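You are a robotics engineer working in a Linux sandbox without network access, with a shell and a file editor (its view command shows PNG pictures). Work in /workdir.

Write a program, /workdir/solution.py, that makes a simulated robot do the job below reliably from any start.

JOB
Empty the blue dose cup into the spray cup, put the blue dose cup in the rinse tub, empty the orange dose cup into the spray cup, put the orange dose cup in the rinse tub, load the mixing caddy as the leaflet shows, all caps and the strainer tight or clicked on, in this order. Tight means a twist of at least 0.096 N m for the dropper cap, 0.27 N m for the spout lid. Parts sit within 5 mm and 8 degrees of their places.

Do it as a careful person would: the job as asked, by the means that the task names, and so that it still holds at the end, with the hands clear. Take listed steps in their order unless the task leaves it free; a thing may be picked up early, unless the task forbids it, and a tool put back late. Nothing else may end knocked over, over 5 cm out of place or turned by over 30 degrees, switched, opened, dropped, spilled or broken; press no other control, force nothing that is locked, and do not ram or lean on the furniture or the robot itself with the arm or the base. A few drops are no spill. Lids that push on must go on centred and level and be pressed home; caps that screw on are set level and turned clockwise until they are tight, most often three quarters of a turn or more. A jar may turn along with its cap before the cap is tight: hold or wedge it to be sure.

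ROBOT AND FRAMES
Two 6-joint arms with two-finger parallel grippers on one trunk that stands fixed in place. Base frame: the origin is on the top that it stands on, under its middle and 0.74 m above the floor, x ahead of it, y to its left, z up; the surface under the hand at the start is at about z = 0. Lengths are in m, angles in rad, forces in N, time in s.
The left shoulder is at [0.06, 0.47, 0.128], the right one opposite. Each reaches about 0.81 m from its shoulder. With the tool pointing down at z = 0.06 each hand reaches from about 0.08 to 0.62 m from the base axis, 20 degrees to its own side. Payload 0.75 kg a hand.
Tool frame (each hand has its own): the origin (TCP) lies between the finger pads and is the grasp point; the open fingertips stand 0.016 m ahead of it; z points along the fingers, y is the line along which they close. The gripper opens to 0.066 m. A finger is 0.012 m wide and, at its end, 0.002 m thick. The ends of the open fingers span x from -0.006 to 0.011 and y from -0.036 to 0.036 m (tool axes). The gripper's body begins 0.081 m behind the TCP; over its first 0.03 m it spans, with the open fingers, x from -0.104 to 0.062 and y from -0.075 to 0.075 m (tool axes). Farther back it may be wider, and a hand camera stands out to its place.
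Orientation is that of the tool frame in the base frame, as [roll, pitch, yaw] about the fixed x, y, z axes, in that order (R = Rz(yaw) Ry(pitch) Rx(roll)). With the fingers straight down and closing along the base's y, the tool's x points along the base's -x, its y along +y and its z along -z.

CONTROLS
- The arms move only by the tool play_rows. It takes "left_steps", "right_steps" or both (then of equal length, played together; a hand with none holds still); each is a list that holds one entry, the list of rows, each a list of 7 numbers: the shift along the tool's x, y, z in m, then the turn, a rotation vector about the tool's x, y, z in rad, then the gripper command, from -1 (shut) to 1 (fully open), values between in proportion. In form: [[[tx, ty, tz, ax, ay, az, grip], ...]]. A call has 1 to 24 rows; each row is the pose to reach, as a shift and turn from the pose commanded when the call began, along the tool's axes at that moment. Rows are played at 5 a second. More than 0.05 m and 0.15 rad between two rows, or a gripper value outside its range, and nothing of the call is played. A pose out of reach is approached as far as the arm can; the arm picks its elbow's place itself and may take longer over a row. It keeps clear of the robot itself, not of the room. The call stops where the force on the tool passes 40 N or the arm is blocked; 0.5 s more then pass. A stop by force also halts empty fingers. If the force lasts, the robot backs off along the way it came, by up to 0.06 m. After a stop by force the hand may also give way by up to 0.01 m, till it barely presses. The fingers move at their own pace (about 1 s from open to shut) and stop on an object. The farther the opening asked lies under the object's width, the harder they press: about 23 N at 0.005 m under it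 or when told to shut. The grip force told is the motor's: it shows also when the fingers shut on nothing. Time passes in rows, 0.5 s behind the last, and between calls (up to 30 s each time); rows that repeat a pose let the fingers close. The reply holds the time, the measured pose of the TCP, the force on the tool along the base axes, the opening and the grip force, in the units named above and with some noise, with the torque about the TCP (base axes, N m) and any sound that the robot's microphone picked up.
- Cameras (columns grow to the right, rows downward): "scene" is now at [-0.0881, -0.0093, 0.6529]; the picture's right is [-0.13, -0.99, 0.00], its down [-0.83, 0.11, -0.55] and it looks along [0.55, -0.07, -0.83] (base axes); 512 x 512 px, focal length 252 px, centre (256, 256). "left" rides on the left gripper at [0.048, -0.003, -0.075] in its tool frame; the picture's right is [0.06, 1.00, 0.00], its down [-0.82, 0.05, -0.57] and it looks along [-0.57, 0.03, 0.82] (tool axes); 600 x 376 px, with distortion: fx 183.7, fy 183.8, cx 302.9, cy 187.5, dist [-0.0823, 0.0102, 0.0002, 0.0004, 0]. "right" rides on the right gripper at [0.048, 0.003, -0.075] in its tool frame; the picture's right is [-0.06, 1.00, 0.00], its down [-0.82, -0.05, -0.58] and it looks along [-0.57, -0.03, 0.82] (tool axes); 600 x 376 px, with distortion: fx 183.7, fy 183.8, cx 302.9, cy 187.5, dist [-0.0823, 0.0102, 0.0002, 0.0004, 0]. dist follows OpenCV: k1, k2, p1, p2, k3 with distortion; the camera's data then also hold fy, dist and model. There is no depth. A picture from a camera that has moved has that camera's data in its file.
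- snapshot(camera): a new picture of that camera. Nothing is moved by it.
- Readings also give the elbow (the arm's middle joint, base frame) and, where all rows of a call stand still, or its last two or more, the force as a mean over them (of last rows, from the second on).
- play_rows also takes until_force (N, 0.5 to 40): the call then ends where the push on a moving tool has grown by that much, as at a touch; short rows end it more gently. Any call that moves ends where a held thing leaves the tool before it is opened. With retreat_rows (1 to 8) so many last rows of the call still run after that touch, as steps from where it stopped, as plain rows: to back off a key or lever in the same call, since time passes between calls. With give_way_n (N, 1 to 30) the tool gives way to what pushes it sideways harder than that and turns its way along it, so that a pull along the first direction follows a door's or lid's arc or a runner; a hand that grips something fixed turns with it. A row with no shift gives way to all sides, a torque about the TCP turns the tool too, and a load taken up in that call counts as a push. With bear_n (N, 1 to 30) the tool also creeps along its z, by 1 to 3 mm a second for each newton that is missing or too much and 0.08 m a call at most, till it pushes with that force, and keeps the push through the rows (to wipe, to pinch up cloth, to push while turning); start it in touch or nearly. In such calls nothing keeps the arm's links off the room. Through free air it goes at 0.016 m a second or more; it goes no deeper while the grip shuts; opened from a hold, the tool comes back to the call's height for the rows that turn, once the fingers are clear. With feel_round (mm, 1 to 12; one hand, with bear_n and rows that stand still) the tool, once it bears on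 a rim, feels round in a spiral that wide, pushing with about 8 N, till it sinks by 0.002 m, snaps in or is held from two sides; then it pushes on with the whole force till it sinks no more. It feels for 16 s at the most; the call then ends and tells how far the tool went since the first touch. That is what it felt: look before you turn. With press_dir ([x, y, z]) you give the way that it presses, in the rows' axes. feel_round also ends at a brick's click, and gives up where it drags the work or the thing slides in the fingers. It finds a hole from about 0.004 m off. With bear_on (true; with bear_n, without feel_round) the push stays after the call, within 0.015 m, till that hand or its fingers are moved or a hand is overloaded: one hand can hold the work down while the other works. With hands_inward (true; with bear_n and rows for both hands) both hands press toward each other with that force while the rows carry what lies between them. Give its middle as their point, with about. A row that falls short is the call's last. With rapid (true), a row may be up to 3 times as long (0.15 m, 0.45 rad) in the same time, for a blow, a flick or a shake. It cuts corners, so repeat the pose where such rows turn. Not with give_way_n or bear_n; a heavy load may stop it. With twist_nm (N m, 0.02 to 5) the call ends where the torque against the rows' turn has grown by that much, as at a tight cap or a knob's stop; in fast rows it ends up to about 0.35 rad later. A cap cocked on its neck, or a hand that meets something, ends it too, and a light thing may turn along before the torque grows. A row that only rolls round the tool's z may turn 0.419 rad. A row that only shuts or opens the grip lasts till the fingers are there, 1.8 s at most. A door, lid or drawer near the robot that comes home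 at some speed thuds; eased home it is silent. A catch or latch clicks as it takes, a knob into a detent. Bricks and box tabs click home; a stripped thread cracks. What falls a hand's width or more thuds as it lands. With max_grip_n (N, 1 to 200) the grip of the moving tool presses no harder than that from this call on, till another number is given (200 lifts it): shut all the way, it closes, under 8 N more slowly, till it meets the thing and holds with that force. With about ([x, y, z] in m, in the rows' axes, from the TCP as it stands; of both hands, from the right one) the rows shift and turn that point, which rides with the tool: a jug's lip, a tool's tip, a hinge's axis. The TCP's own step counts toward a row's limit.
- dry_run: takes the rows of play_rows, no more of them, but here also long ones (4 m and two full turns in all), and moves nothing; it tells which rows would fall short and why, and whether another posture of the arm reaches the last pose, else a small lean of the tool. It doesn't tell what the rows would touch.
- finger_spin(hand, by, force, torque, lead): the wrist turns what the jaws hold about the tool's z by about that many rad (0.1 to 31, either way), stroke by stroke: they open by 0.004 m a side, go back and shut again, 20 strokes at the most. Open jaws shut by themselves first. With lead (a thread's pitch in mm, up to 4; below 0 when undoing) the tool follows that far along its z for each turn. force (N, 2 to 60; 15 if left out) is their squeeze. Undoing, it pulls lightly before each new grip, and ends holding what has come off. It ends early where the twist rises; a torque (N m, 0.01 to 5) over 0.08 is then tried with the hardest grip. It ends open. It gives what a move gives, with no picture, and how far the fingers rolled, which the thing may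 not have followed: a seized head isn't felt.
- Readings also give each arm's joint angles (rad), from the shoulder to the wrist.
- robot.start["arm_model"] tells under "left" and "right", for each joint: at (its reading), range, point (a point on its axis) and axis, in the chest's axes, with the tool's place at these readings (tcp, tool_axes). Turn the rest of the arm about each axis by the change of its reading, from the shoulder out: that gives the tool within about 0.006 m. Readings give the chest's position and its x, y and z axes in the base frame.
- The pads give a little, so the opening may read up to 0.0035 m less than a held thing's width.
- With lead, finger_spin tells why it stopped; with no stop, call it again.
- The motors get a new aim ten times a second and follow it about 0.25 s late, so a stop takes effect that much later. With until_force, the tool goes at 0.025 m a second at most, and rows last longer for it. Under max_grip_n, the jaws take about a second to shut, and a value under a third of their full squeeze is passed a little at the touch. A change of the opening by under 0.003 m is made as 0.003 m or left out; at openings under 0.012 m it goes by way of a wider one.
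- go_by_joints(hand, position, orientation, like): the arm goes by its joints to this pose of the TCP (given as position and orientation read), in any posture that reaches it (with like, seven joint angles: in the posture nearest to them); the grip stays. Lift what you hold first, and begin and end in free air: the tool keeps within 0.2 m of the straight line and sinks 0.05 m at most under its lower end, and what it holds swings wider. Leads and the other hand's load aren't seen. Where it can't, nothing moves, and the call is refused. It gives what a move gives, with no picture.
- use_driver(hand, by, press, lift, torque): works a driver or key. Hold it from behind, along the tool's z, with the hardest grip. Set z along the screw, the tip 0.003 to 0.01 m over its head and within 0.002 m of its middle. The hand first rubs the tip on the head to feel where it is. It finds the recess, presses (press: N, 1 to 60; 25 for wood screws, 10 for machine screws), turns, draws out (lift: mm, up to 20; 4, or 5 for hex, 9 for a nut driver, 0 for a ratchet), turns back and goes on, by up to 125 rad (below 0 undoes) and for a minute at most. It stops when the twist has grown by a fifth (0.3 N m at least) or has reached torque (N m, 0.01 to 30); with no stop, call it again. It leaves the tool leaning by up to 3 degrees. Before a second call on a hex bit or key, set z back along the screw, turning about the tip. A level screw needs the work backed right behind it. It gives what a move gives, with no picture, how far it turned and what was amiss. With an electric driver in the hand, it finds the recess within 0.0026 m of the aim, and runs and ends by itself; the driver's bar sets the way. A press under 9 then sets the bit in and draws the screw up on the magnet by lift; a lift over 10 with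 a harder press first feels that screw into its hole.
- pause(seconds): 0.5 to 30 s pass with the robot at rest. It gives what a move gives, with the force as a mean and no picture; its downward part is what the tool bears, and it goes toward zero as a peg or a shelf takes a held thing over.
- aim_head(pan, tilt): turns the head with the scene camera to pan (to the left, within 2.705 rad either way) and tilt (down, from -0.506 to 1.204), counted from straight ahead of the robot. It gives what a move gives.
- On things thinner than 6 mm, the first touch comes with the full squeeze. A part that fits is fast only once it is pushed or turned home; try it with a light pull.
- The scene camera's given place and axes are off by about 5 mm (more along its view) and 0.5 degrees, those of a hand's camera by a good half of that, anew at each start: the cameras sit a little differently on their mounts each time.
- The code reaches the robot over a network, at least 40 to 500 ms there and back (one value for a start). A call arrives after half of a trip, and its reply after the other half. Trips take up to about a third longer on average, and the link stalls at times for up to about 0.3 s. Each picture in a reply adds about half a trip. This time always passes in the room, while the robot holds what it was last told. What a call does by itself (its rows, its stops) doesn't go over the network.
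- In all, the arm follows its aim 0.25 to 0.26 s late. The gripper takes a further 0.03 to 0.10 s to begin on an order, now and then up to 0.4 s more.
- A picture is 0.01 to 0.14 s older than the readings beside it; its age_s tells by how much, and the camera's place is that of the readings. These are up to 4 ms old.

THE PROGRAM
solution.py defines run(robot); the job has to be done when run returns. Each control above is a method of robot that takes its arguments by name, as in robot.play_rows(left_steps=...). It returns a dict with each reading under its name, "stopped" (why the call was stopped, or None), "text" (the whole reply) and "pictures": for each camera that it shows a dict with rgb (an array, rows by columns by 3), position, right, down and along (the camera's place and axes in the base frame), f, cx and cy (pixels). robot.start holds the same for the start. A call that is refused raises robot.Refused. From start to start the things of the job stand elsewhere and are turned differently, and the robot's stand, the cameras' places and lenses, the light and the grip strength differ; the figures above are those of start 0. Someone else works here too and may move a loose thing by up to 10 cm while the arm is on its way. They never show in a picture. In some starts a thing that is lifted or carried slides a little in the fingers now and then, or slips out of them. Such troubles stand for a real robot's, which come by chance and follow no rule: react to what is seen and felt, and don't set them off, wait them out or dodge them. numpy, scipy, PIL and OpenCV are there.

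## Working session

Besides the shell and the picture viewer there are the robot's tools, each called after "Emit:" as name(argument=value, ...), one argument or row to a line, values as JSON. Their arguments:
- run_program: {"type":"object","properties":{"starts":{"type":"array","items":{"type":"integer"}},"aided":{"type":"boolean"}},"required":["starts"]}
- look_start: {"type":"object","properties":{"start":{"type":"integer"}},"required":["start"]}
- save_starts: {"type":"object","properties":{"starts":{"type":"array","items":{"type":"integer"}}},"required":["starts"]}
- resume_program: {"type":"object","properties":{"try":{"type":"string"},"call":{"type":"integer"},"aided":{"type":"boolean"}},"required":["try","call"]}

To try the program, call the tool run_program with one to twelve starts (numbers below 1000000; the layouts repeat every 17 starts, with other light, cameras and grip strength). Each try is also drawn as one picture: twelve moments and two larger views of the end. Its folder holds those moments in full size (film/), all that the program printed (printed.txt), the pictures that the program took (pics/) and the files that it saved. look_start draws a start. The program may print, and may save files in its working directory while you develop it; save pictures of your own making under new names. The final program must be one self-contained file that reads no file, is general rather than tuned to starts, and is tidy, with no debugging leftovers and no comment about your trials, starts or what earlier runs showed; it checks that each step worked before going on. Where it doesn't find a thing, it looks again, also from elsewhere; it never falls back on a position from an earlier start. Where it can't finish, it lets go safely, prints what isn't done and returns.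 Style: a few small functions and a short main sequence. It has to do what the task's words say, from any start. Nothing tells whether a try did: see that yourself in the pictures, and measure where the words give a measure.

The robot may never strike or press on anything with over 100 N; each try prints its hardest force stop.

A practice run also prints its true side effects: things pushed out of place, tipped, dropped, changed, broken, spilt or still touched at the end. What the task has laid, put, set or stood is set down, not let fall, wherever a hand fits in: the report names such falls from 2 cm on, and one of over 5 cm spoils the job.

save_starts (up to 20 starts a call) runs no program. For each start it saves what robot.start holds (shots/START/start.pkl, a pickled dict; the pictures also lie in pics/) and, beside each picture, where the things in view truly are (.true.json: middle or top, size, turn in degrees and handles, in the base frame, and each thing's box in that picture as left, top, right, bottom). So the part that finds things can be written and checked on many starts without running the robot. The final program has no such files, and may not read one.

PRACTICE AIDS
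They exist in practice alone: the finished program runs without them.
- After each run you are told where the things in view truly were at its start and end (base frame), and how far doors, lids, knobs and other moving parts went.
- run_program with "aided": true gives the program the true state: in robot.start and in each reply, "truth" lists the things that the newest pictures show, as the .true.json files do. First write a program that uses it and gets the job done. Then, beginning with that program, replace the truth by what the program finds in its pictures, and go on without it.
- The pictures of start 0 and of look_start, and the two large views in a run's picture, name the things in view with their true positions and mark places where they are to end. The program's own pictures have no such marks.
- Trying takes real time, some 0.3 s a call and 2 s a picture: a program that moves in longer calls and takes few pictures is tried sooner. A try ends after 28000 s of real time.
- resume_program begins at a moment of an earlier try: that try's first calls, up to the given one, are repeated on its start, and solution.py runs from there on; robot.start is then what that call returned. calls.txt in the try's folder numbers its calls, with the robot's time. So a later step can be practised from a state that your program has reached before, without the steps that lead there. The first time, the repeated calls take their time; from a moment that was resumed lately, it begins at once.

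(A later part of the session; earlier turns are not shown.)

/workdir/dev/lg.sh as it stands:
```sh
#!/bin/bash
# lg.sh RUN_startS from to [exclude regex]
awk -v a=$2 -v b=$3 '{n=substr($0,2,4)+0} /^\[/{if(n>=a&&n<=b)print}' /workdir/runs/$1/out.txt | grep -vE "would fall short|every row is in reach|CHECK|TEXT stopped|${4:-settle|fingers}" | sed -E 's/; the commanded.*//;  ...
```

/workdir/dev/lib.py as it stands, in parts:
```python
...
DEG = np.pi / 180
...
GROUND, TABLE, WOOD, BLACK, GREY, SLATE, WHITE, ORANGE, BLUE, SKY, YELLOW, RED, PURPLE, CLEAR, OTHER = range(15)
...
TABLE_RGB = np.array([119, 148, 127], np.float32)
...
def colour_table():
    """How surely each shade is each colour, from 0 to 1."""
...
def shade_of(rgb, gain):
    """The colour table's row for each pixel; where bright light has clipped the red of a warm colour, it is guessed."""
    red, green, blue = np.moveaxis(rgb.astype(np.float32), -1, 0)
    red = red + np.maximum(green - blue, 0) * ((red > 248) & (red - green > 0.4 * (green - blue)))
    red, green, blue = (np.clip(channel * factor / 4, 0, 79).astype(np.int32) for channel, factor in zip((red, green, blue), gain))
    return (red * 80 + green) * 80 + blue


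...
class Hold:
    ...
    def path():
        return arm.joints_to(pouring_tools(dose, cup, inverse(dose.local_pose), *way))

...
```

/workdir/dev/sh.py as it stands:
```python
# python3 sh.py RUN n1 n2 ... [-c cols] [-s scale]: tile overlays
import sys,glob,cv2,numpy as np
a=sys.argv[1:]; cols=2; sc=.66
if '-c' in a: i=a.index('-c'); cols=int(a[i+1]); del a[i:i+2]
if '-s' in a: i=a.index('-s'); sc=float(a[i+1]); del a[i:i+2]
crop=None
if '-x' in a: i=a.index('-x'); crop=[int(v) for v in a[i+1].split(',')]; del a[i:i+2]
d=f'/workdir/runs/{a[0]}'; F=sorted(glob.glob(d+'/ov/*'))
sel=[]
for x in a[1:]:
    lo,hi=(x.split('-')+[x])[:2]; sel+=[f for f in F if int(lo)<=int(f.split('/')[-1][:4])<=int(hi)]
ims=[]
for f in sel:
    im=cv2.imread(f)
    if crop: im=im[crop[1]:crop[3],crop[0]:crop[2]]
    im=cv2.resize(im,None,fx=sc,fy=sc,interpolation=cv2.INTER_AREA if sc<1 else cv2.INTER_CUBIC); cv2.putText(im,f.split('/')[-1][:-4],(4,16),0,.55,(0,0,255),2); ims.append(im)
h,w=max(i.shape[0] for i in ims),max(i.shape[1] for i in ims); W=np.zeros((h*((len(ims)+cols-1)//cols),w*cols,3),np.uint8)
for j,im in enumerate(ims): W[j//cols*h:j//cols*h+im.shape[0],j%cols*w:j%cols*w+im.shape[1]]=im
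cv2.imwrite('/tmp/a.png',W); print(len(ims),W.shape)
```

```bash
cd /workdir/dev; cat tr.py; cat ck.py; cat dv.py
```

```text
# dev: tracing, checkpoints
from dv import *
import os,traceback,functools
T0=time.time()
LOG=open('out.txt','a',buffering=1) if os.path.basename(os.getcwd())!='dev' else sys.stdout
G={'R':None,'cell':None,'depth':0,'npic':0}
def note(*a):
    R=G['R']; print(f"[{R.n if R else 0:4d}]"+'  '*G['depth'],*a,file=LOG)
class Rec:
    def __init__(s,robot,n=0):
        s.r=robot; s.n=n; s.log=[('start',{},robot.start)]; s.start=robot.start; s.Refused=robot.Refused; s.truth={}; s.last=robot.start
    def __getattr__(s,n):
        def f(**k):
            r=getattr(s.r,n)(**k); s.n+=1; s.last=r
            s.log.append((n,k,{a:b for a,b in r.items() if a!='pictures'}))
            if r.get('stopped'): note('STOPPED',r['stopped'])
            t=r.get('text','')
            for line in t.split('\n'):
                if not line.startswith(('clock','left_','right_','chest','head','taken','right joints','left joints')) and line.strip(): note('TEXT',line[:200])
            for x in r.get('truth') or []:
                if isinstance(x,dict) and 'name' in x:
                    try: s.truth[truth_name(x)]=x
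                    except Exception: pass
            return r
        return f
    def save(s): pickle.dump(s.log,open('log.pkl','wb'))
def short(x):
    if isinstance(x,(Thing,ArmModel,Head)): return x.name
    if isinstance(x,Grip): return f'grip(w{x.width*1000:.0f},l{np.arctan2(-x.pose[0,2],-x.pose[2,2])/DEG:.0f})'
    if isinstance(x,Hold): return f'hold({x.arm.name},{short(x.grip)},{len(x.poses) if x.poses.ndim>2 else 1})'
    if isinstance(x,Seat): return f'seat({short(x.base)},{x.pose[:3,3].round(3)})'
    if isinstance(x,(float,np.floating)): return f'{x:.4g}'
    if isinstance(x,np.ndarray): return str(x.round(3)) if x.size<=6 else ('P'+str(x[:3,3].round(3)) if x.shape==(4,4) else '..')
    if isinstance(x,(Cell,World)): return ''
    if isinstance(x,(tuple,list)): return '('+','.join(short(y) for y in x[:6])+')'
    if isinstance(x,(str,int,bool,type(None))): return str(x)
    return type(x).__name__
def wrap(owner,name,result=False):
    f=getattr(owner,name)
    @functools.wraps(f)
    def g(*a,**k):
        note(name,*[short(x) for x in a],*[f'{p}={short(x)}' for p,x in k.items()]); G['depth']+=1
        try: r=f(*a,**k)
        except Trouble as e:
            if not getattr(e,'told',0): note('TROUBLE',e); e.told=1
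            raise
        finally: G['depth']-=1
        if result: note(' ->',short(r))
        return r
    setattr(owner,name,g)
    if owner is lib: globals()[name]=g
def abbr(n): w=n.split(); return w[0][:5] if len(w)==1 else w[0][:3]+'_'+w[1][:3]
_look=Cell.look
def look(self,camera,*focus,vague=False):
    w=self.world; before={t:t.local_pose for t in w.known()}; tool0=camera.tool if camera is not w.head else None
    sh=_look(self,camera,*focus,vague=vague); v=self.view; G['npic']+=1; n=G['R'].n
    mv={t:gap(p,t.local_pose) for t,p in before.items()}
    note('look',camera.name,'' if tool0 is None else 'dtool '+str((gap(tool0,camera.tool)[:3]*1000).round(1)),' '.join(f"{abbr(t.name)}:{100*x:.0f}"+(f"({norm(mv[t][:3])*1000:.1f},{norm(mv[t][3:])/DEG:.1f})" if norm(mv[t][:3])>.001 or norm(mv[t][3:])>DEG else '') for t,x in sh.items() if x<.5 and t.name!='leaflet' or t in focus or t.holder or norm(mv[t][:3])>.001 or norm(mv[t][3:])>DEG))
    if G.get('ov',True):
        os.makedirs('ov',exist_ok=True); cv2.imwrite(f'ov/{n:04d}_{camera.name}.jpg',overlay(w,v,1.5)[...,::-1],[1,85])
    return sh
Cell.look=look
_settle=Arm.settle
def settle(self,tool,*a,**k):
    n=G['R'].n; r=_settle(self,tool,*a,**k); g=gap(tool,self.tool); note('settle',self.name,'calls',G['R'].n-n,'err',(g[:3]*1000).round(1),(g[3:]*1000).round(0)); return r
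Arm.settle=settle
_sf=Arm.set_fingers
def sf(self,*a,**k):
    t=self.tool; r=_sf(self,*a,**k); note('fingers',self.name,short(a),'->',self.width,self.reply[self.name+'_finger_force'],'moved',(gap(t,self.tool)[:3]*1000).round(1)); return r
Arm.set_fingers=sf
def checkpoint(cell,tag):
    R=cell.robot; cell.robot=None
    for a in cell.arms: a.robot=None
    pickle.dump((cell,R.n),open(f'ck_{tag}.pkl','wb')); cell.robot=R
    for a in cell.arms: a.robot=R
    note('CHECKPOINT',tag,'call',R.n)
def begin(robot,ck=None):
    if ck:
        cell,n=pickle.load(open(ck if ck.startswith('/') else '/workdir/runs/'+ck,'rb')); R=Rec(robot,n); cell.robot=R
        for a in cell.arms:
            q=a.q; a.robot=R; a.learned=np.clip(a.learned,-.003,.003) if 'old' in G else a.learned
            if a.name+'_position' in robot.start: a.read(robot.start)
            if norm(q-a.q)>.03: print('RESUME MISMATCH',a.name,q-a.q); G['R']=R; a.take_command()
        for a,b in (cell.arms,cell.arms[::-1]): a.partner=b
        G['R']=R
    else:
        R=G['R']=Rec(robot); cell=Cell(R)
    G['cell']=cell
    return cell
def guarded(f):
    def run(robot):
        t0=time.time()
        try: f(robot)
        except Exception: s=traceback.format_exc(); note(s); print(s[-600:])
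        finally:
            G['R'].save(); print('real',round(time.time()-t0),'cpu',round(time.process_time()),'calls',G['R'].n)
    return run
def truth_gap(thing):
    x=G['R'].truth.get(thing.name.replace('capped ',''))
    return x and (np.round(1000*(np.array(x.get('centre',x.get('top')))-thing.middle),1),'tilt',x.get('tilt'),round(tilt_of(thing.pose)/DEG,1))
for n in('pick','inspect','survey','set_down','let_go','stopover','find','tour','recover','park','pour','press','make_room'): wrap(lib,n,n in('inspect','stopover'))

_follow=Arm.follow
def follow(self,waypoints,*a,**k):
    q0=self.q; le=self.learned.copy(); r=_follow(self,waypoints,*a,**k)
    if r and k.get('free',True) and k.get('push') is None:
        held=[t.name for t in G['cell'].world.known() if t.holder is self] if G['cell'] else []
        pickle.dump((self.name,q0,np.array(waypoints),self.q,le,held),open('moves.pkl','ab'))
    return r
Arm.follow=follow
def tr(n): x=G['R'].truth.get(n); return x and (x['centre'],x['yaw'],x['tilt'],x.get('foot_top_z'))
for n in('screw_on','approach','lower'): wrap(lib,n,n=='lower')
_stroke=lib.stroke
def stroke(cell,cap,twist,count,*a):
    r=_stroke(cell,cap,twist,count,*a); jar=cap.base and cap.base.name
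    note('stroke',count,short(twist.grip),'resisted',r,'cap',(cap.middle*1000).round(1),'tilt',round(tilt_of(cap.pose)/DEG,1),tr(cap.name),jar and tr(jar)); return r
lib.stroke=stroke
_br=View.brightness
def br(self,p):
    r=_br(self,p); note('brightness',r); return r
View.brightness=br
wrap(lib,'find_open_end')
from dv import *
def load(path):
    import glob
    a,b=path.split('/'); cell,n=pickle.load(open(glob.glob(f'/workdir/runs/{a}')[0]+f'/ck_{b}.pkl','rb'))
    for a,b in (cell.arms,cell.arms[::-1]): a.partner=b
    return cell
def why(w,arm,q,width=None,without=()):
    out=[]
    for i,(shape,pose) in enumerate(arm.bodies(q,width)[:-1]):
        p=carry(pose,shape.skin)
        for name,b in [(t.name,(t.shape,t.pose)) for t in w.known() if t not in without]+[('fix%d'%k,f) for k,f in enumerate(FIXTURES)]+[('partner%d'%k,f) for k,f in enumerate(arm.partner.bodies())]:
            out.append((round(float(1000*clearance(p,[b]).min()),1),i,name))
        out.append((round(float(1000*p[:,2].min()),1),i,'table'))
    return sorted(out)[:3]
# dev helpers on top of lib
import pickle,json,time,sys
sys.path.insert(0,'/workdir/dev')
import lib
from lib import *
np.set_printoptions(precision=4,suppress=True,linewidth=200)
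def tile(ims,n,path):
    h,w=max(i.shape[0] for i in ims),max(i.shape[1] for i in ims); W=np.zeros((h*((len(ims)+n-1)//n),w*n,3),np.uint8)
    for j,im in enumerate(ims): W[j//n*h:j//n*h+im.shape[0],j%n*w:j%n*w+im.shape[1]]=im
    cv2.imwrite(path,W[...,::-1])
def readq(arm,r):
    arm.q=JOINT_SIGNS[arm.name]*np.array(r[arm.name+'_joint angles'])[[0,1,3,4,5,6]]; arm.width=r[arm.name+'_width']
def new_world():
    b=Belief(); arms=[ArmModel(b,n) for n in('left','right')]; arms[0].partner,arms[1].partner=arms[::-1]; return World(b,arms)
def overlay(w,view,s=1,robot=False,crop=None):
    A=np.array([[s,0,(s-1)/2],[0,s,(s-1)/2]],float); size=(int(view.rgb.shape[1]*s),int(view.rgb.shape[0]*s))
    if crop is not None:
        c=view.project(crop[0])[0]; s=crop[2]/(2*crop[1]*view.focal[0]/norm(crop[0]-view.eye)); A=np.array([[s,0,crop[2]/2-s*c[0]],[0,s,crop[2]/2-s*c[1]]]); size=(crop[2],crop[2])
    im=cv2.warpAffine(view.rgb,A,size,flags=cv2.INTER_CUBIC)
    def dots(P,c):
        uv,ok=view.project(P)
        for u in (uv[ok]@A[:,:2].T+A[:,2]).round().astype(int):
            if 0<=u[0]<size[0] and 0<=u[1]<size[1]: im[u[1]:u[1]+1+(s>2.5),u[0]:u[0]+1+(s>2.5)]=c
    for t in w.known(): dots(t.placed(w.visible_outline(view,t)),(255,0,255))
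    if robot:
        for sh,p in view.robot_bodies+FIXTURES: dots(carry(p,sh.skin),(255,255,0))
    return im
def truth_name(t):
    n=t['name'].replace(' dropper','').replace('paint strainer','strainer').replace('mixing ','').replace(' inside','')
    if n=='dropper cap': n={29:'orange cap',27:'blue cap',25:'black cap'}[round(t['size'][0]*1000)]
    return n
def truths(s):
    T={}
    for c in('scene','left','right'):
        for t in json.load(open(f'/workdir/shots/{s%17}/pics/000_{c}.true.json'))['things']: T.setdefault(truth_name(t),t)
    return T
```

```bash
cd /workdir/dev; export OMP_NUM_THREADS=1; ls /workdir/runs/041_start33/pics | grep png | tr '\n' ' ' | cut -c1-900; echo; cat > /tmp/z.py <<'E'
import cv2,sys,glob,numpy as np
sys.path.insert(0,'/workdir/dev')
from dv import *
fs=sorted(glob.glob('/workdir/runs/041_start33/pics/*_left.png'))
print([f.split('/')[-1][:3] for f in fs])
E
python3 /tmp/z.py; sed -n 118,130p /workdir/runs/041_start33/calls.txt | cut -c1-150
```

```text
000_left.png 000_right.png 000_scene.png 006_scene.png 008_left.png 011_left.png 015_left.png 018_left.png 020_left.png 023_left.png 027_left.png 031_left.png 035_right.png 039_right.png 043_right.png 047_right.png 050_right.png 054_right.png 058_right.png 062_right.png 066_right.png 068_right.png 071_right.png 073_right.png 076_right.png 078_right.png 080_right.png 083_right.png 085_right.png 087_right.png 090_right.png 092_right.png 096_left.png 098_left.png 100_left.png 103_left.png 105_left.png 107_left.png 110_left.png 112_left.png 114_left.png 116_left.png 119_left.png 121_left.png 123_left.png 125_left.png 128_scene.png 130_left.png 132_left.png 134_left.png 137_left.png 140_left.png 143_left.png 145_left.png 147_left.png 152_left.png 154_left.png 162_left.png 164_left.png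 168_left.png 170_left.png 175_left.png 180_left.png 188_left.png 190_left.png 195_left.png 197_left.png 204_l

['000', '008', '011', '015', '018', '020', '023', '027', '031', '096', '098', '100', '103', '105', '107', '110', '112', '114', '116', '119', '121', '123', '125', '130', '132', '134', '137', '140', '143', '145', '147', '152', '154', '162', '164', '168', '170', '175', '180', '188', '190', '195', '197', '204', '207', '210', '212', '218', '220', '227', '229', '233', '235', '239', '241', '249', '251', '256', '260']
118 314.5 s snapshot
119 320.6 s play_rows
120 320.7 s snapshot
121 327.3 s play_rows
122 334.4 s play_rows
123 336.0 s play_rows
124 336.1 s snapshot
125 338.8 s play_rows
126 338.9 s snapshot
127 341.1 s play_rows
128 342.6 s play_rows
129 344.9 s play_rows
130 350.4 s play_rows
```

```bash
cd /workdir/dev; export OMP_NUM_THREADS=1; cat > raw.py <<'E'
# raw(run, n): the raw picture that belongs to overlay number n
import glob,cv2
def raw(run,n):
    ov=sorted(glob.glob(f'/workdir/runs/{run}/ov/*')); f=[x for x in ov if int(x.split('/')[-1][:4])==n][0]; cam=f.split('_')[-1][:-4]
    o=cv2.resize(cv2.imread(f),(150,94),interpolation=cv2.INTER_AREA).astype(float)
    fs=sorted(glob.glob(f'/workdir/runs/{run}/pics/*_{cam}.png'))
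    best=min(fs,key=lambda p:abs(cv2.resize(cv2.imread(p),(150,94),interpolation=cv2.INTER_AREA)-o).mean())
    return best
E
cat > /tmp/z.py <<'E'
import cv2,sys,glob,numpy as np
sys.path.insert(0,'/workdir/dev')
from dv import *
from raw import raw
p=raw('041_start33',126); print(p)
im=cv2.imread(p)[...,::-1]
px=im[::2,::2].reshape(-1,3).astype(np.float32); table=px[(px[:,1]>1.15*px[:,0])&(px[:,1]>1.08*px[:,2])&(px[:,1]>50)]
gain=TABLE_RGB/np.median(table,0); print(gain)
c=im[95:195,255:360]
m=colour_table()[shade_of(c,gain),BLUE]
out=np.hstack([c,np.repeat((m*255).astype(np.uint8)[...,None],3,2)])
cv2.imwrite('/tmp/a.png',cv2.resize(out,None,fx=7,fy=7,interpolation=cv2.INTER_NEAREST)[...,::-1])
for y,x in((120,307),(135,282),(135,333),(160,285),(172,305)):
    r,g,b=im[y,x]*gain; t=r+g+b+30; print(im[y,x],np.arctan2(b-g,r-g)/DEG,np.hypot(b-g,r-g)/t,np.log(t/(TABLE_RGB.sum()+30)))
E
python3 /tmp/z.py
```

```text
/workdir/runs/041_start33/pics/154_left.png
[1.2396 1.1935 1.233 ]
[41 56 75] 121.9936 0.12588005 -0.56852233
[61 69 85] 106.71087 0.080064625 -0.37032825
[45 60 82] 118.22591 0.12949404 -0.49483407
[117 127 131] 123.37107 0.024392238 0.14086094
[187 196 194] 112.04525 0.0077338857 0.5500575
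```

View /tmp/a.png

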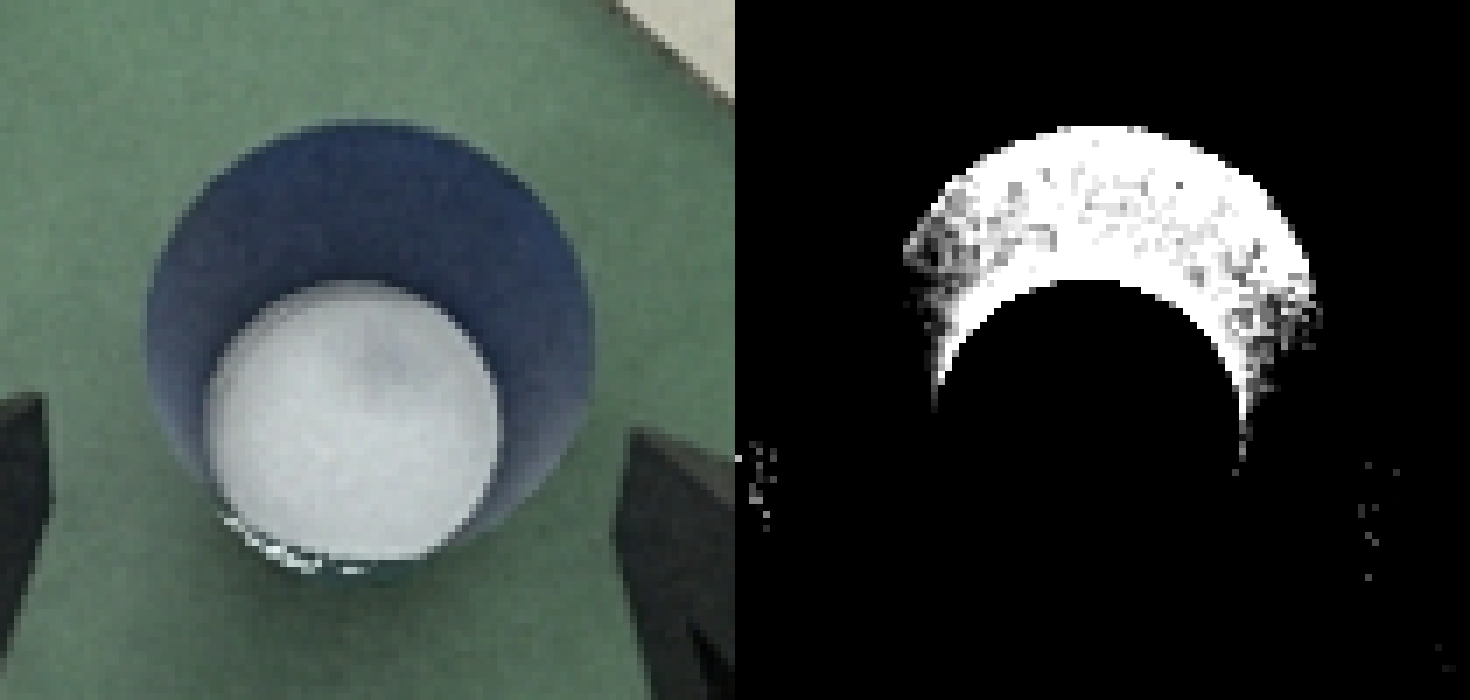

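```bash
cd /workdir/dev; for s in 20 21 22 28 29 31 32 34 35 40 42; do echo "== $s"; grep -E "look (left|right)" /workdir/runs/041_start$s/out.txt | grep -oE "[a-z_]+:[0-9]+" | awk -F: '$2<50 && $2>=25{c[$1]++} END{for(k in c) printf "%s:%d ",k,c[k]; print ""}'; done; grep -B4 "not where it was" /workdir/runs/041_start{22,28,34,40,42}/out.txt | grep -vE "settle|fingers" | sed -E 's/.*041_start//; s/dtool \[[^]]*\]//; s/  +/ /g' | cut -c1-170
```

```text
== 20
cap_glo:10 bla_cap:2 spr_cup:6 ora_dos:1 cap_pai:5 rin_tub:4 bot_boa:1 ora_cap:4 caddy:3 cup_boa:2 blu_cap:1 dus_cap:1 cap_red:6 
== 21
gloss:1 strai:2 spr_cup:2 cap_glo:5 ora_dos:3 rin_tub:2 bot_boa:2 ora_cap:1 blu_dos:4 cup_boa:1 cap_red:10 
== 22
strai:1 spo_lid:3 reduc:3 cap_glo:2 cap_spr:6 cap_pai:6 ora_dos:2 rin_tub:6 bot_boa:1 ora_cap:1 caddy:7 blu_cap:1 dus_cap:4 cup_boa:2 cap_red:9 
== 28
reduc:1 strai:1 spo_lid:3 cap_glo:7 bla_cap:1 ora_dos:3 rin_tub:5 bot_boa:1 blu_dos:5 ora_cap:4 cup_boa:2 cap_red:11 
== 29
strai:3 cap_glo:3 bla_cap:1 cap_pai:1 ora_dos:5 rin_tub:7 bot_boa:1 blu_dos:4 ora_cap:2 caddy:2 blu_cap:1 paint:1 cap_red:9 
== 31
strai:2 reduc:1 gloss:2 spo_lid:3 spr_cup:1 cap_glo:8 bla_cap:3 cap_pai:11 ora_dos:6 rin_tub:6 bot_boa:4 blu_dos:2 ora_cap:1 caddy:2 cup_boa:2 blu_cap:1 dus_cap:2 cap_red:10 
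== 32
spo_lid:2 cap_glo:7 bla_cap:3 spr_cup:8 ora_dos:1 cap_pai:2 rin_tub:5 bot_boa:4 ora_cap:1 blu_dos:1 caddy:1 cup_boa:1 cap_red:3 
== 34
spo_lid:1 gloss:1 strai:1 cap_glo:4 bla_cap:1 ora_dos:12 rin_tub:2 bot_boa:1 ora_cap:24 caddy:4 paint:1 dus_cap:7 cap_red:6 
== 35
strai:1 spr_cup:1 cap_pai:1 ora_dos:2 rin_tub:3 blu_dos:2 ora_cap:3 caddy:2 cap_red:2 
== 40
spo_lid:1 strai:2 reduc:3 cap_glo:11 spr_cup:1 cap_pai:2 ora_dos:9 rin_tub:13 blu_dos:6 caddy:1 blu_cap:1 dus_cap:2 cup_boa:7 cap_red:12 
== 42
reduc:2 strai:5 spo_lid:8 gloss:9 cap_glo:3 cap_spr:2 cap_pai:2 rin_tub:4 bot_boa:1 blu_dos:4 ora_cap:21 caddy:2 dus_cap:1 cup_boa:5 blu_cap:1 cap_red:6 
22/out.txt-[1056] INSPECTED caddy 0.92 agree 0.92 rate 0.38 [-4.1 -2.6 0. ]
22/out.txt-[1057] pick capped spray cup hold(right,grip(w20,l-0),1)
22/out.txt-[1057] approach capped spray cup hold(right,grip(w20,l-0),1)
22/out.txt-[1059] look right cap_spr:38
22/out.txt:[1059] TROUBLE the capped spray cup is not where it was
--
28/out.txt-[ 183] look left blu_dos:52
28/out.txt-[ 190] look left blu_dos:38
28/out.txt:[ 190] TROUBLE the blue dose cup is not where it was
--
34/out.txt-[ 419] plan_twist (3.803,hold(left,grip(w51,l-80),1),hold(right,grip(w29,l-10),11))
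34/out.txt-[ 419] pick orange cap hold(right,grip(w29,l45),1)
34/out.txt-[ 419] approach orange cap hold(right,grip(w29,l45),1)
34/out.txt-[ 422] look right ora_cap:26
34/out.txt:[ 422] TROUBLE the orange cap is not where it was
--
40/out.txt-[ 119] approach blue dose cup hold(left,grip(w33,l40),1)
40/out.txt-[ 122] look left blu_dos:75
40/out.txt-[ 129] look left rin_tub:77(3.7,1.1) blu_dos:38
40/out.txt:[ 129] TROUBLE the blue dose cup is not where it was
--
40/out.txt-[ 235] lower reducer seat(None,[ 0.264 -0.04 0.026])
40/out.txt-[ 244] -> False
40/out.txt-[ 246] look right caddy:21 reduc:21
40/out.txt:[ 246] TROUBLE the reducer is not where it was
--
40/out.txt-[ 248] stopover reducer ..
40/out.txt-[ 248] -> (seat(None,[ 0.264 -0.04 0.026]),..)
40/out.txt-[ 248] set_down reducer seat(None,[ 0.264 -0.04 0.026])
40/out.txt-[ 250] look right caddy:42 reduc:38
40/out.txt:[ 250] TROUBLE the reducer is not where it was
--
42/out.txt-[ 594] plan_twist (3.336,hold(left,grip(w42,l-70),1),hold(right,grip(w27,l10),11))
42/out.txt-[ 594] pick blue cap hold(right,grip(w27,l-0),1)
42/out.txt-[ 594] approach blue cap hold(right,grip(w27,l-0),1)
42/out.txt-[ 596] look right cap_red:45 gloss:48 blu_cap:0
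42/out.txt:[ 596] TROUBLE the blue cap is not where it was
```

```bash
cd /workdir/dev; W=170 ./lg.sh 041_start22 1010 1245 "settle|fingers|brightness" | head -150
```

```text
[1016] look right cap_red:46 spo_lid:84
[1016] stroke 6 grip(w60,l-0) resisted False cap [303.1 1.7 99.6] tilt 0.2 ([0.299, 0.0, 0.099], -140.0, 0, [0.082, 0.116]) ([0.299, -0.001, 0.051], -2.0, 0, [0.01, 0.092
[1018] look right cap_red:0 spo_lid:78
[1023] STOPPED row 11 (right hand): the torque grew by the amount asked
[1026] look right spo_lid:87
[1026] stroke 6 grip(w60,l-0) resisted True cap [302.8 1.6 99.5] tilt 0.3 ([0.298, -0.001, 0.099], 169.0, 0, [0.082, 0.116]) ([0.298, -0.001, 0.051], -2.0, 0, [0.01, 0.09
[1028] look right spo_lid:77
[1036] STOPPED row 4 (right hand): the torque grew by the amount asked
[1039] look right spo_lid:83
[1039] stroke 3 grip(w60,l-0) resisted True cap [302.8 2.4 98.6] tilt 0.3 ([0.298, 0.0, 0.098], 156.0, 0, [0.081, 0.115]) ([0.298, 0.0, 0.05], -3.0, 0, [0.009, 0.091])
[1044] look right spo_lid:91
[1050] look left caddy:14 cup_boa:10 spr_cup:87(6.4,2.3) spo_lid:82(6.7,1.3)
[1052] STEP 15 keep the spray cup in the caddy real 2320
[1052] find caddy
[1052] inspect caddy
[1054] look left cap_spr:48(6.5,2.9)
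[1056] look left cap_spr:45
[1056] -> 0.9239
[1056] INSPECTED caddy 0.92 agree 0.92 rate 0.38 [-4.1 -2.6 0. ]
[1057] pick capped spray cup hold(right,grip(w20,l-0),1)
[1057] approach capped spray cup hold(right,grip(w20,l-0),1)
[1059] look right cap_spr:38
[1059] TROUBLE the capped spray cup is not where it was
[1059] recover keep_load=1
[1060] find caddy
[1060] inspect caddy
[1062] look left 
[1064] look left cap_spr:46
[1064] -> 0.9447
[1064] INSPECTED caddy 0.94 agree 0.94 rate 0.37 [-4.2 -2.6 0. ]
[1064] find capped spray cup
[1065] inspect capped spray cup
[1067] look left cap_spr:48
[1069] look left rin_tub:100(2.9,0.2) cap_spr:42
[1069] reconsidered capped spray cup [0.303 0.003 0.02 ] 1 -> [0.304 0.002 0.008] 1
[1069] -> 1.191
[1069] INSPECTED capped spray cup 1.19 agree 0.86 rate 0.18 base [ -5.3 -1.8 -11.5]
[1071] STEP 16 click the strainer in real 2362
[1071] pick strainer hold(left,grip(w17,l45),1)
[1071] approach strainer hold(left,grip(w17,l45),1)
[1073] look left rin_tub:84(2.2,0.1) strai:91
[1080] look left strai:92
[1088] look left strai:94
[1088] set_down strainer seat(capped spray cup,[0.303 0.002 0.105])
[1093] look left cap_spr:88 strai:87
[1101] look right strai:65
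[1101] lower strainer seat(capped spray cup,[0.303 0.003 0.105])
[1109] -> False
[1111] look left cap_spr:82 strai:88
[1114] look right strai:52
[1114] lower strainer seat(capped spray cup,[0.304 0.002 0.105])
[1122] -> True
[1122] let_go strainer capped spray cup
[1126] look left cap_spr:81(1.1,1.1) strai:94
[1129] press strainer function
[1131] look left strai:88
[1139] TEXT heard: snap
[1142] STEP 17 click the dust cap on real 2477
[1142] pick dust cap hold(left,grip(w27,l45),1)
[1142] approach dust cap hold(left,grip(w27,l45),1)
[1144] look left dus_cap:86
[1149] look left dus_cap:77
[1156] look left dus_cap:93(5.6,9.7)
[1156] set_down dust cap seat(capped spray cup,[0.302 0.002 0.105])
[1161] look left cap_spr:97 dus_cap:98
[1169] look right cap_spr:79(1.4,0.9) dus_cap:95(6.6,11.3) strai:100(1.8,0.1)
[1169] lower dust cap seat(capped spray cup,[0.302 0.002 0.105])
[1178] -> False
[1180] look left cap_spr:78 dus_cap:89(3.2,1.2)
[1184] look right dus_cap:43
[1184] lower dust cap seat(capped spray cup,[0.302 0.002 0.105])
[1193] -> False
[1195] look left cap_spr:70 dus_cap:78
[1197] look right dus_cap:59
[1197] lower dust cap seat(capped spray cup,[0.302 0.002 0.105])
[1201] -> False
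[1203] look left cap_spr:87 dus_cap:81
[1205] look right dus_cap:54
[1205] lower dust cap seat(capped spray cup,[0.302 0.001 0.105])
[1210] -> False
[1212] look left cap_spr:80 dus_cap:83
[1218] look right dus_cap:67
[1218] lower dust cap seat(capped spray cup,[0.304 0. 0.105])
[1222] -> False
[1224] look left cap_spr:88 dus_cap:85
[1227] look right dus_cap:55
[1227] lower dust cap seat(capped spray cup,[0.305 0.001 0.105])
[1233] -> False
[1235] look left cap_spr:91 dus_cap:82
[1237] look right dus_cap:61
[1237] lower dust cap seat(capped spray cup,[0.304 0.002 0.105])
[1242] -> False
[1243] TROUBLE the dust cap does not go onto its place
[1243] recover keep_load=1
```

```bash
cd /workdir/dev; python3 sh.py 041_start22 1156 1161 1169 1180 1184 1195 -c 3 -s 1.3 -x 250,100,650,430; cat ../src/p8_closing.py
```

```text
6 (858, 1560, 3)


# ---------------------------------------------------------------- screwing and clicking

STROKE_AZIMUTHS, FEED_PER_AZIMUTH = 11, 0.12 * MM


def side_grips(name, heights):
    return [grip for height in heights for grip in grips(name, height, 8, (60, 50, 70, 80, -60, -70, -80, -90))]


def twist_grips(name, height, depth):
    return grips(name, height, depth, (0, 10, -10, 20, -20), slack=10) + grips(name, height, depth, (30, -30), cost=1.2, slack=10)


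SIDE_GRIPS = {"reducer": side_grips("reducer", (55, 80, 105)), "gloss": side_grips("gloss", (45, 62, 80)),
              "paint": side_grips("paint", (38, 48, 60)), "spray cup": side_grips("spray cup", (38, 47, 56))}
TWIST_GRIPS = {**{name: twist_grips(name, 12, 8) for name in DROPPER_CAPS},
               "spout lid": twist_grips("spout lid", 7, 9)}


def longest_run(fine):
    """The longest row of fine azimuths, clockwise."""
    runs = np.split(np.arange(2 * len(fine)), np.nonzero(~np.tile(fine, 2))[0])
    return max((run[fine[run % len(fine)]] for run in runs), key=len)[::-1] % len(fine)


def twist_choices(world, arm, jar, cap):
    """For each grip on a cap: joint readings at all azimuths, which of them are possible, and the arm's surface there."""
    for grip in TWIST_GRIPS[cap.name]:
        q = arm.joints_to(cap.pose @ AZIMUTHS @ grip.pose)
        fine = limit_room(q) > 0
        if fine.sum() > 2:
            fine[fine] = room(world, arm, q[fine], grip.opening, without=[jar, cap]) > 1.5 * MM
            yield grip, fine, np.concatenate([carry(pose, shape.skin) for shape, pose in arm.bodies(q, grip.opening)[:-1]], -2)


def side_holds(world, arm, jar, cap):
    """The least awkward ways to hold a jar by its side, a few for each grip."""
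    for grip in SIDE_GRIPS[jar.name]:
        tools = jar.pose @ AZIMUTHS @ grip.pose
        q = arm.joints_to(np.array([tools, tools @ shift(z=-0.04)]))
        fine = np.nonzero((limit_room(q) > 0).all(0))[0]
        if len(fine):
            fine = fine[room(world, arm, q[:, fine], grip.opening, without=[jar, cap]).min(0) > 1.5 * MM]
        for azimuth in fine[np.argsort(posture_cost(q[0, fine]))][:5:2]:
            yield Hold(arm, grip, AZIMUTHS[azimuth] @ grip.pose), q[0, azimuth]


def plan_twist(world, jar, cap):
    """One arm's hold on a jar and the other's on its cap that leave room for long strokes."""
    best = (-np.inf, None, None)
    for twister, holder in (world.arms, world.arms[::-1]):
        choices = list(twist_choices(world, twister, jar, cap))
        for hold, q in side_holds(world, holder, jar, cap):
            bodies = holder.bodies(q, hold.grip.width)[:-1]
            for grip, fine, skin in choices:
                costs = grip.cost + posture_cost(q) / 2 + world.whims()
                if 2 * np.log(np.clip(len(longest_run(fine)), 1, STROKE_AZIMUTHS)) - costs <= best[0]:
                    continue
                gaps = np.zeros(len(fine))
                gaps[fine] = clearance(skin[fine], bodies).min(-1)
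                for margin, bonus in ((25 * MM, 0), (15 * MM, -0.7), (7 * MM, -2)):
                    run = longest_run(gaps > margin)[:STROKE_AZIMUTHS]
                    score = 2 * np.log(len(run)) - costs + bonus if len(run) > 2 else -np.inf
                    if score > best[0]:
                        best = score, hold, Hold(twister, grip, AZIMUTHS[run] @ grip.pose)
    return best


def entry_to(world, cap, twist):
    """The azimuth of a twisting hold, and the slant, at which the hand has most room to come and go."""
    number, slant = grid(np.arange(len(twist.poses)), np.array([0, 20, -20, 35, -35, 50, -50]) * DEG).T
    tools = cap.pose @ twist.poses[number.astype(int)]
    q = twist.arm.joints_to(tools @ standoff(np.array([[0.02], [0.05]]), slant))
    gaps = np.minimum(room(world, twist.arm, q, twist.grip.opening, without=[cap]), 8 * MM + 0.3 * np.minimum(limit_room(q), 0)).min(0)
    best = np.argmax(gaps - 2 * MM * np.abs(slant) - 0.03 * MM * np.abs(number - number.mean()))
    return int(number[best]), slant[best]


def swing(cap, twist, goal):
    """Turns the open hand round the cap to one of its azimuths."""
    q = twist.arm.joints_to(cap.pose @ twist.poses)
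    now = effort(twist.arm.q, q).argmin()
    twist.arm.go(q[np.linspace(now, goal, abs(goal - now) + 1).round().astype(int)], 0.03)


def stroke(cell, cap, twist, count, upright, torque):
    """Grips the cap and turns it through a number of azimuths, easing it toward a pose; true if its torque was reached."""
    arm = twist.arm
    swing(cap, twist, 0)
    confirm(cell, arm, cap)
    arm.settle(cap.pose @ twist.poses[0], 1.2 * MM)
    squeeze(arm, cap, twist.grip)
    way_back = gap(cap.pose, upright) * (1, 1, 0, 1, 1, 0)
    way_back *= min(0.7, 2 * MM / (norm(way_back[:2]) + 1e-9))
    shares = np.linspace(0, 1, count + 1)[1:, None]
    tools = cap.pose @ nudge(shares * way_back) @ shift(z=-FEED_PER_AZIMUTH * np.arange(count)) @ twist.poses[1:count + 1]
    resisted = not arm.follow(subdivided([arm.q, *arm.joints_to(tools)], 0.032)[:21], free=False, twist_nm=torque)
    if resisted and "torque" not in arm.stopped:
        raise Trouble(f"the {arm.name} arm was stopped: {arm.stopped}")
    arm.follow([arm.q], free=False)
    arm.set_fingers(twist.grip.opening)
    cap.turned += count * 10 * DEG
    cap.jostle()
    confirm(cell, arm, cap)
    return resisted


def screw_on(cell, jar, cap):
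    """Holds a jar with one hand and turns the cap on it with the other, until it resists in two strokes running."""
    world, upright = cell.world, along(cap.pose[:3, 3], jar.pose[:3, 2], cap.pose[:3, 0])
    _, hold, twist = plan_twist(world, jar, cap)
    if not hold:
        raise Trouble(f"there is no room for both hands at the {jar.name}")
    approach(cell, jar, hold)
    squeeze(hold.arm, jar, hold.grip)
    jar.jostle()
    entry, twist.slant = entry_to(world, cap, twist)
    approach(cell, cap, Hold(twist.arm, twist.grip, twist.poses[entry], twist.slant))
    resisted, enough = 0, cap.turned + 1200 * DEG
    while resisted < 2 and cap.turned < enough:
        count = min(len(twist.poses) - 1, 3 if resisted else STROKE_AZIMUTHS)
        resisted = (resisted + 1) * stroke(cell, cap, twist, count, upright, THREADS[jar.name].torque)
    swing(cap, twist, entry)
    for hand in twist, hold:
        back_off(hand.arm, hand.grip.opening, hand.slant)
        world.unsettle(jar)
        cell.look(hand.arm, jar, cap)
        cell.rest(hand.arm)
    overlap = jar.shape.height - Seat(jar, np.eye(4)).miss(cap)[Z]
    if resisted < 2 or (cap.turned < 270 * DEG and overlap < THREADS[jar.name].tight - 2.5 * MM):
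        raise Trouble(f"the {cap.name} does not get tight")


def close(cell, jar, cap):
    """Sets a cap on its jar, where both hands can get at it, and screws it tight; the two are then one thing."""
    world, overlap = cell.world, THREADS[jar.name].loose
    seat = Seat(jar, shift(z=jar.shape.height - overlap), overlap)

    def cost():
        with imagined(cap, seat):
            return 5.5 - plan_twist(world, jar, cap)[0]

    if cap.base is not jar:
        cap.turned = 0
        if not cap.holder:
            make_room(cell, jar, cost)
    if not cap.turned:
        put(cell, cap, seat)
    screw_on(cell, jar, cap)
    jar.name = "capped " + jar.name
    world.unsettle(jar)
    del world.things[cap.name]


def press(cell, part, snapped):
    """Pushes on a part's top with the shut fingertips, harder and harder until it has snapped home."""
    world = cell.world
    holds = [shift(z=part.shape.height) @ turn(Y, np.pi + lean * DEG) @ FINGERTIPS for lean in (0, 12, -12, 24, -24)]
    costs = np.array([[holding_costs(world, arm, part, Seat(None, part.pose), hold, AJAR) + number / 2
                       for number, hold in enumerate(holds)] for arm in world.arms])
    if not np.isfinite(costs.min()):
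        raise Trouble(f"neither hand can press on the {part.name}")
    side, number, azimuth = np.unravel_index(costs.argmin(), costs.shape)
    arm, hold = world.arms[side], AZIMUTHS[azimuth] @ holds[number]
    hover(cell, arm, part, hold)
    for force in 8, 14, 19, 24, 28:
        home = snapped()
        arm.go([arm.joints_to(shift(z=-2 * MM) @ part.pose @ hold)], 0.004, push=-force * UP)
        if home:
            break
    part.jostle()
    lift_off(cell, arm)


def click_on(cell, part, seat):
    """Sets a part in its place and presses it home."""
    before = cell.arms[0].snaps

    def snapped():
        return cell.arms[0].snaps > before

    put(cell, part, seat)
    press(cell, part, snapped)
    if not (snapped() or inspect(cell, part) > SURE_SHARE and seat.miss(part)[Z] < -2 * MM):
        raise Trouble(f"the {part.name} does not click on")
```

View /tmp/a.png

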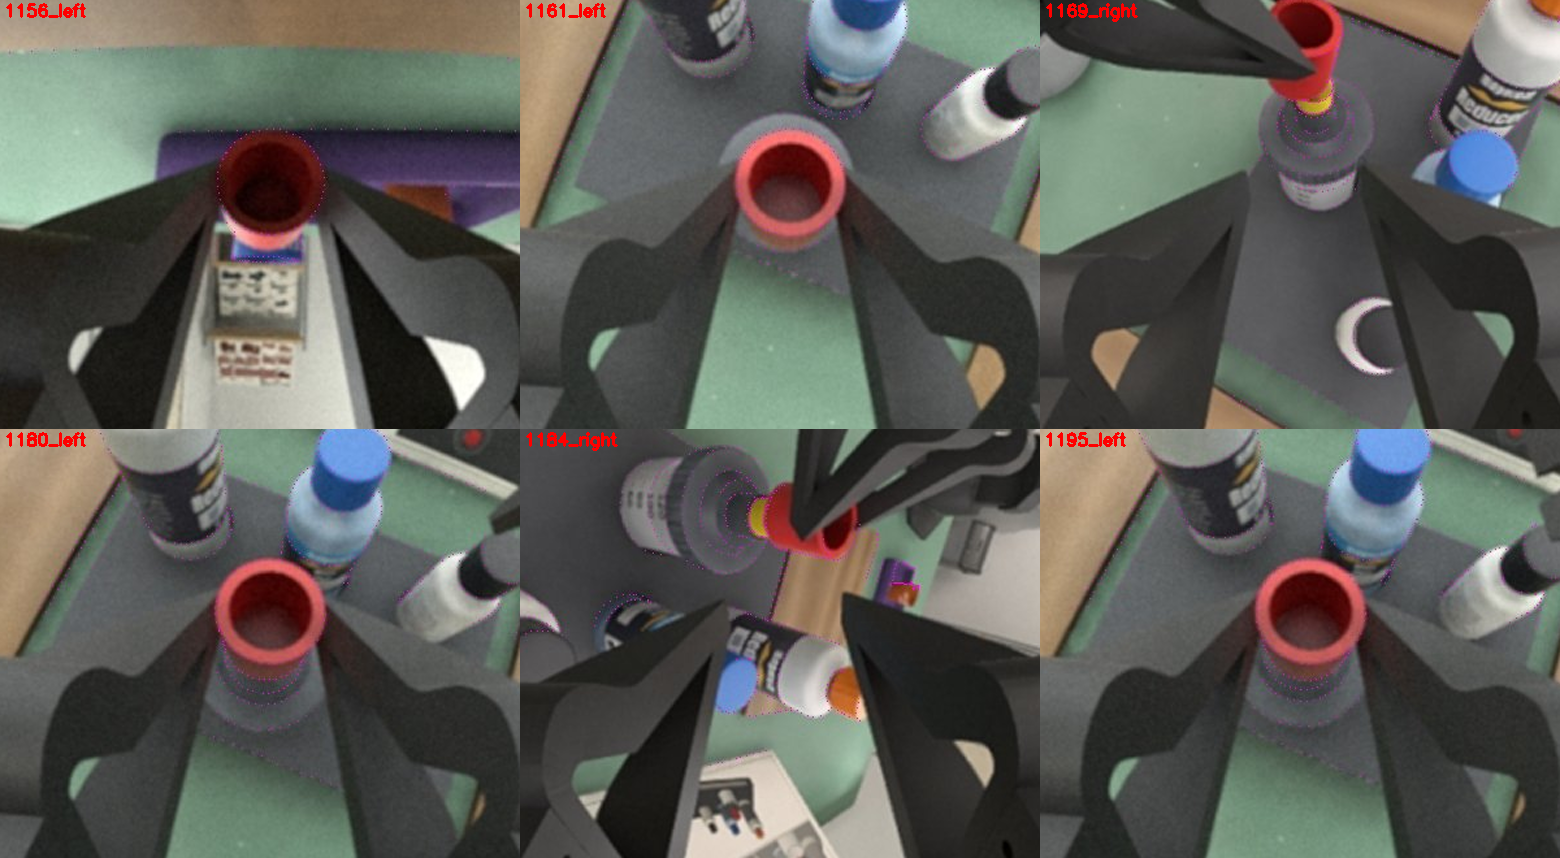

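```bash
cd /workdir/dev; grep -n -A4 "find_open_end dust" /workdir/runs/041_start22/out.txt | cut -c1-170; grep -h "FOUND" /workdir/runs/041_start22/out.txt | tr ' ' '\n' | grep -A4 dus_cap | tr '\n' ' '; echo; for d in /workdir/runs/04[1]_start* /workdir/runs/03[67]_start*; do awk -v d=$(basename $d) '/find_open_end/{n=$(NF-1); k=0; at=$0} /brightness/{k++; if(k==1)a=$NF; if(k==2){r=a/$NF; if(r<0.92||r>1.25) printf "%s %s %s %.2f (%d %d)\n", d, substr(at,1,6), n, r, a, $NF}}' $d/out.txt; done
```

```text
dus_cap:[0.341 0.374 0.014],93 strai:[0.186 0.374 
041_start21 [  66] black 0.18 (12 67)
041_start21 [ 115] dust 0.45 (66 145)
041_start21 [ 122] black 0.18 (15 83)
041_start22 [ 106] dust 0.46 (152 330)
041_start32 [  74] black 0.85 (135 160)
036_start0 [  74] black 0.91 (208 228)
036_start0 [ 285] black 0.90 (184 204)
036_start0 [ 294] black 0.90 (192 213)
036_start4 [  67] black 0.19 (10 55)
036_start4 [ 116] dust 0.48 (71 148)
036_start4 [ 123] black 0.16 (9 57)
036_start5 [ 105] dust 0.49 (68 139)
037_start0 [  74] black 0.87 (204 233)
037_start0 [ 108] black 0.89 (193 217)
```

```bash
cd /workdir/dev; W=170 ./lg.sh 041_start22 98 125 | head -40;  W=170 ./lg.sh 041_start22 1140 1160 "xxx" | head -40; python3 sh.py 041_start22 100-106 1144 1149 -c 3 -s 1.3 -x 250,100,650,430; grep -n "dus_cap" /workdir/runs/041_start22/out.txt | sed -E 's/dtool \[[^]]*\]//; s/  +/ /g' | awk -F'[][]' '$2+0>106 && $2+0<1145' | cut -c1-140 | head -30
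```

```text
[ 98] look left 
[ 98] -> 0.8977
[ 98] INSPECTED blue dose cup 0.90 agree 0.90 rate 0.95 [-6.7 -4.7 -0.1]
[ 98] find strainer
[ 98] inspect strainer
[ 100] look left strai:97(4.8,1.2)
[ 102] look left 
[ 102] -> 0.9514
[ 102] INSPECTED strainer 0.95 agree 0.95 rate 0.87 [-3.6 -4.3 -1. ]
[ 102] find dust cap
[ 102] inspect dust cap
[ 104] look left 
[ 106] look left 
[ 106] -> 0.9382
[ 106] INSPECTED dust cap 0.94 agree 0.94 rate 0.95 [-4.2 -4.1 -0.1]
[ 106] find_open_end dust cap
[ 108] look left dus_cap:81 strai:77(0.4,1.0)
[ 108] brightness 152.5
[ 108] brightness 330.5
[ 108] FOUND caddy:[0.34 0.002 0.016],0 cup_boa:[0.341 0.254 0.004],0 bot_boa:[ 0.34 -0.238 0.004],0 rin_tub:[0.308 0.445 0.011],0 leafl:[0.635 0.025 0.133],0 reduc:[ 0.0
[ 108] GAPS reduc:[-3. -2.2 -0.6],0/0.1 gloss:[-4. -1.4 -0.3],0/0.1 paint:[-2.4 -1.8 -0. ],0/0.1 spr_cup:[-4. -2.8 -0.4],0/0.2 blu_dos:[-6.7 -4.7 -0.2],0/0.3 ora_dos:[-5.
[ 108] STEP 0 empty the blue dose cup real 417
[ 109] make_room spray cup function
[ 109] pick blue dose cup hold(left,grip(w33,l40),1)
[ 109] approach blue dose cup hold(left,grip(w33,l40),1)
[ 111] look left blu_dos:77 dus_cap:95(1.2,1.8)
[ 113] look left blu_dos:55
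[ 119] look left blu_dos:69
[ 119] pour blue dose cup spray cup
[ 124] look left spr_cup:95 blu_dos:71
[1142] STEP 17 click the dust cap on real 2477
[1142] pick dust cap hold(left,grip(w27,l45),1)
[1142] approach dust cap hold(left,grip(w27,l45),1)
[1144] look left dus_cap:86
[1148] settle left calls 4 err [-0.9 0.7 0.7] [-0. -1. 2.]
[1149] look left dus_cap:77
[1153] settle left calls 4 err [-0.7 -0.1 -0.8] [-0. 1. -4.]
[1154] fingers left (0,200) -> 0.026 31.1 moved [-0.2 0. 0.1]
[1156] look left dus_cap:93(5.6,9.7)
[1156] set_down dust cap seat(capped spray cup,[0.302 0.002 0.105])
6 (858, 1560, 3)
104:[ 108] look left dus_cap:81 strai:77(0.4,1.0)
107:[ 108] FOUND caddy:[0.34 0.002 0.016],0 cup_boa:[0.341 0.254 0.004],0 bot_boa:[ 0.34 -0.238 0.004],0 rin_tub:[0.308 0.445 0.011],0 leafl
108:[ 108] GAPS reduc:[-3. -2.2 -0.6],0/0.1 gloss:[-4. -1.4 -0.3],0/0.1 paint:[-2.4 -1.8 -0. ],0/0.1 spr_cup:[-4. -2.8 -0.4],0/0.2 blu_dos:[
114:[ 111] look left blu_dos:77 dus_cap:95(1.2,1.8)
331:[ 444] look right cap_red:59(1.0,0.4) blu_cap:92 dus_cap:47
741:[1144] look left dus_cap:86
```

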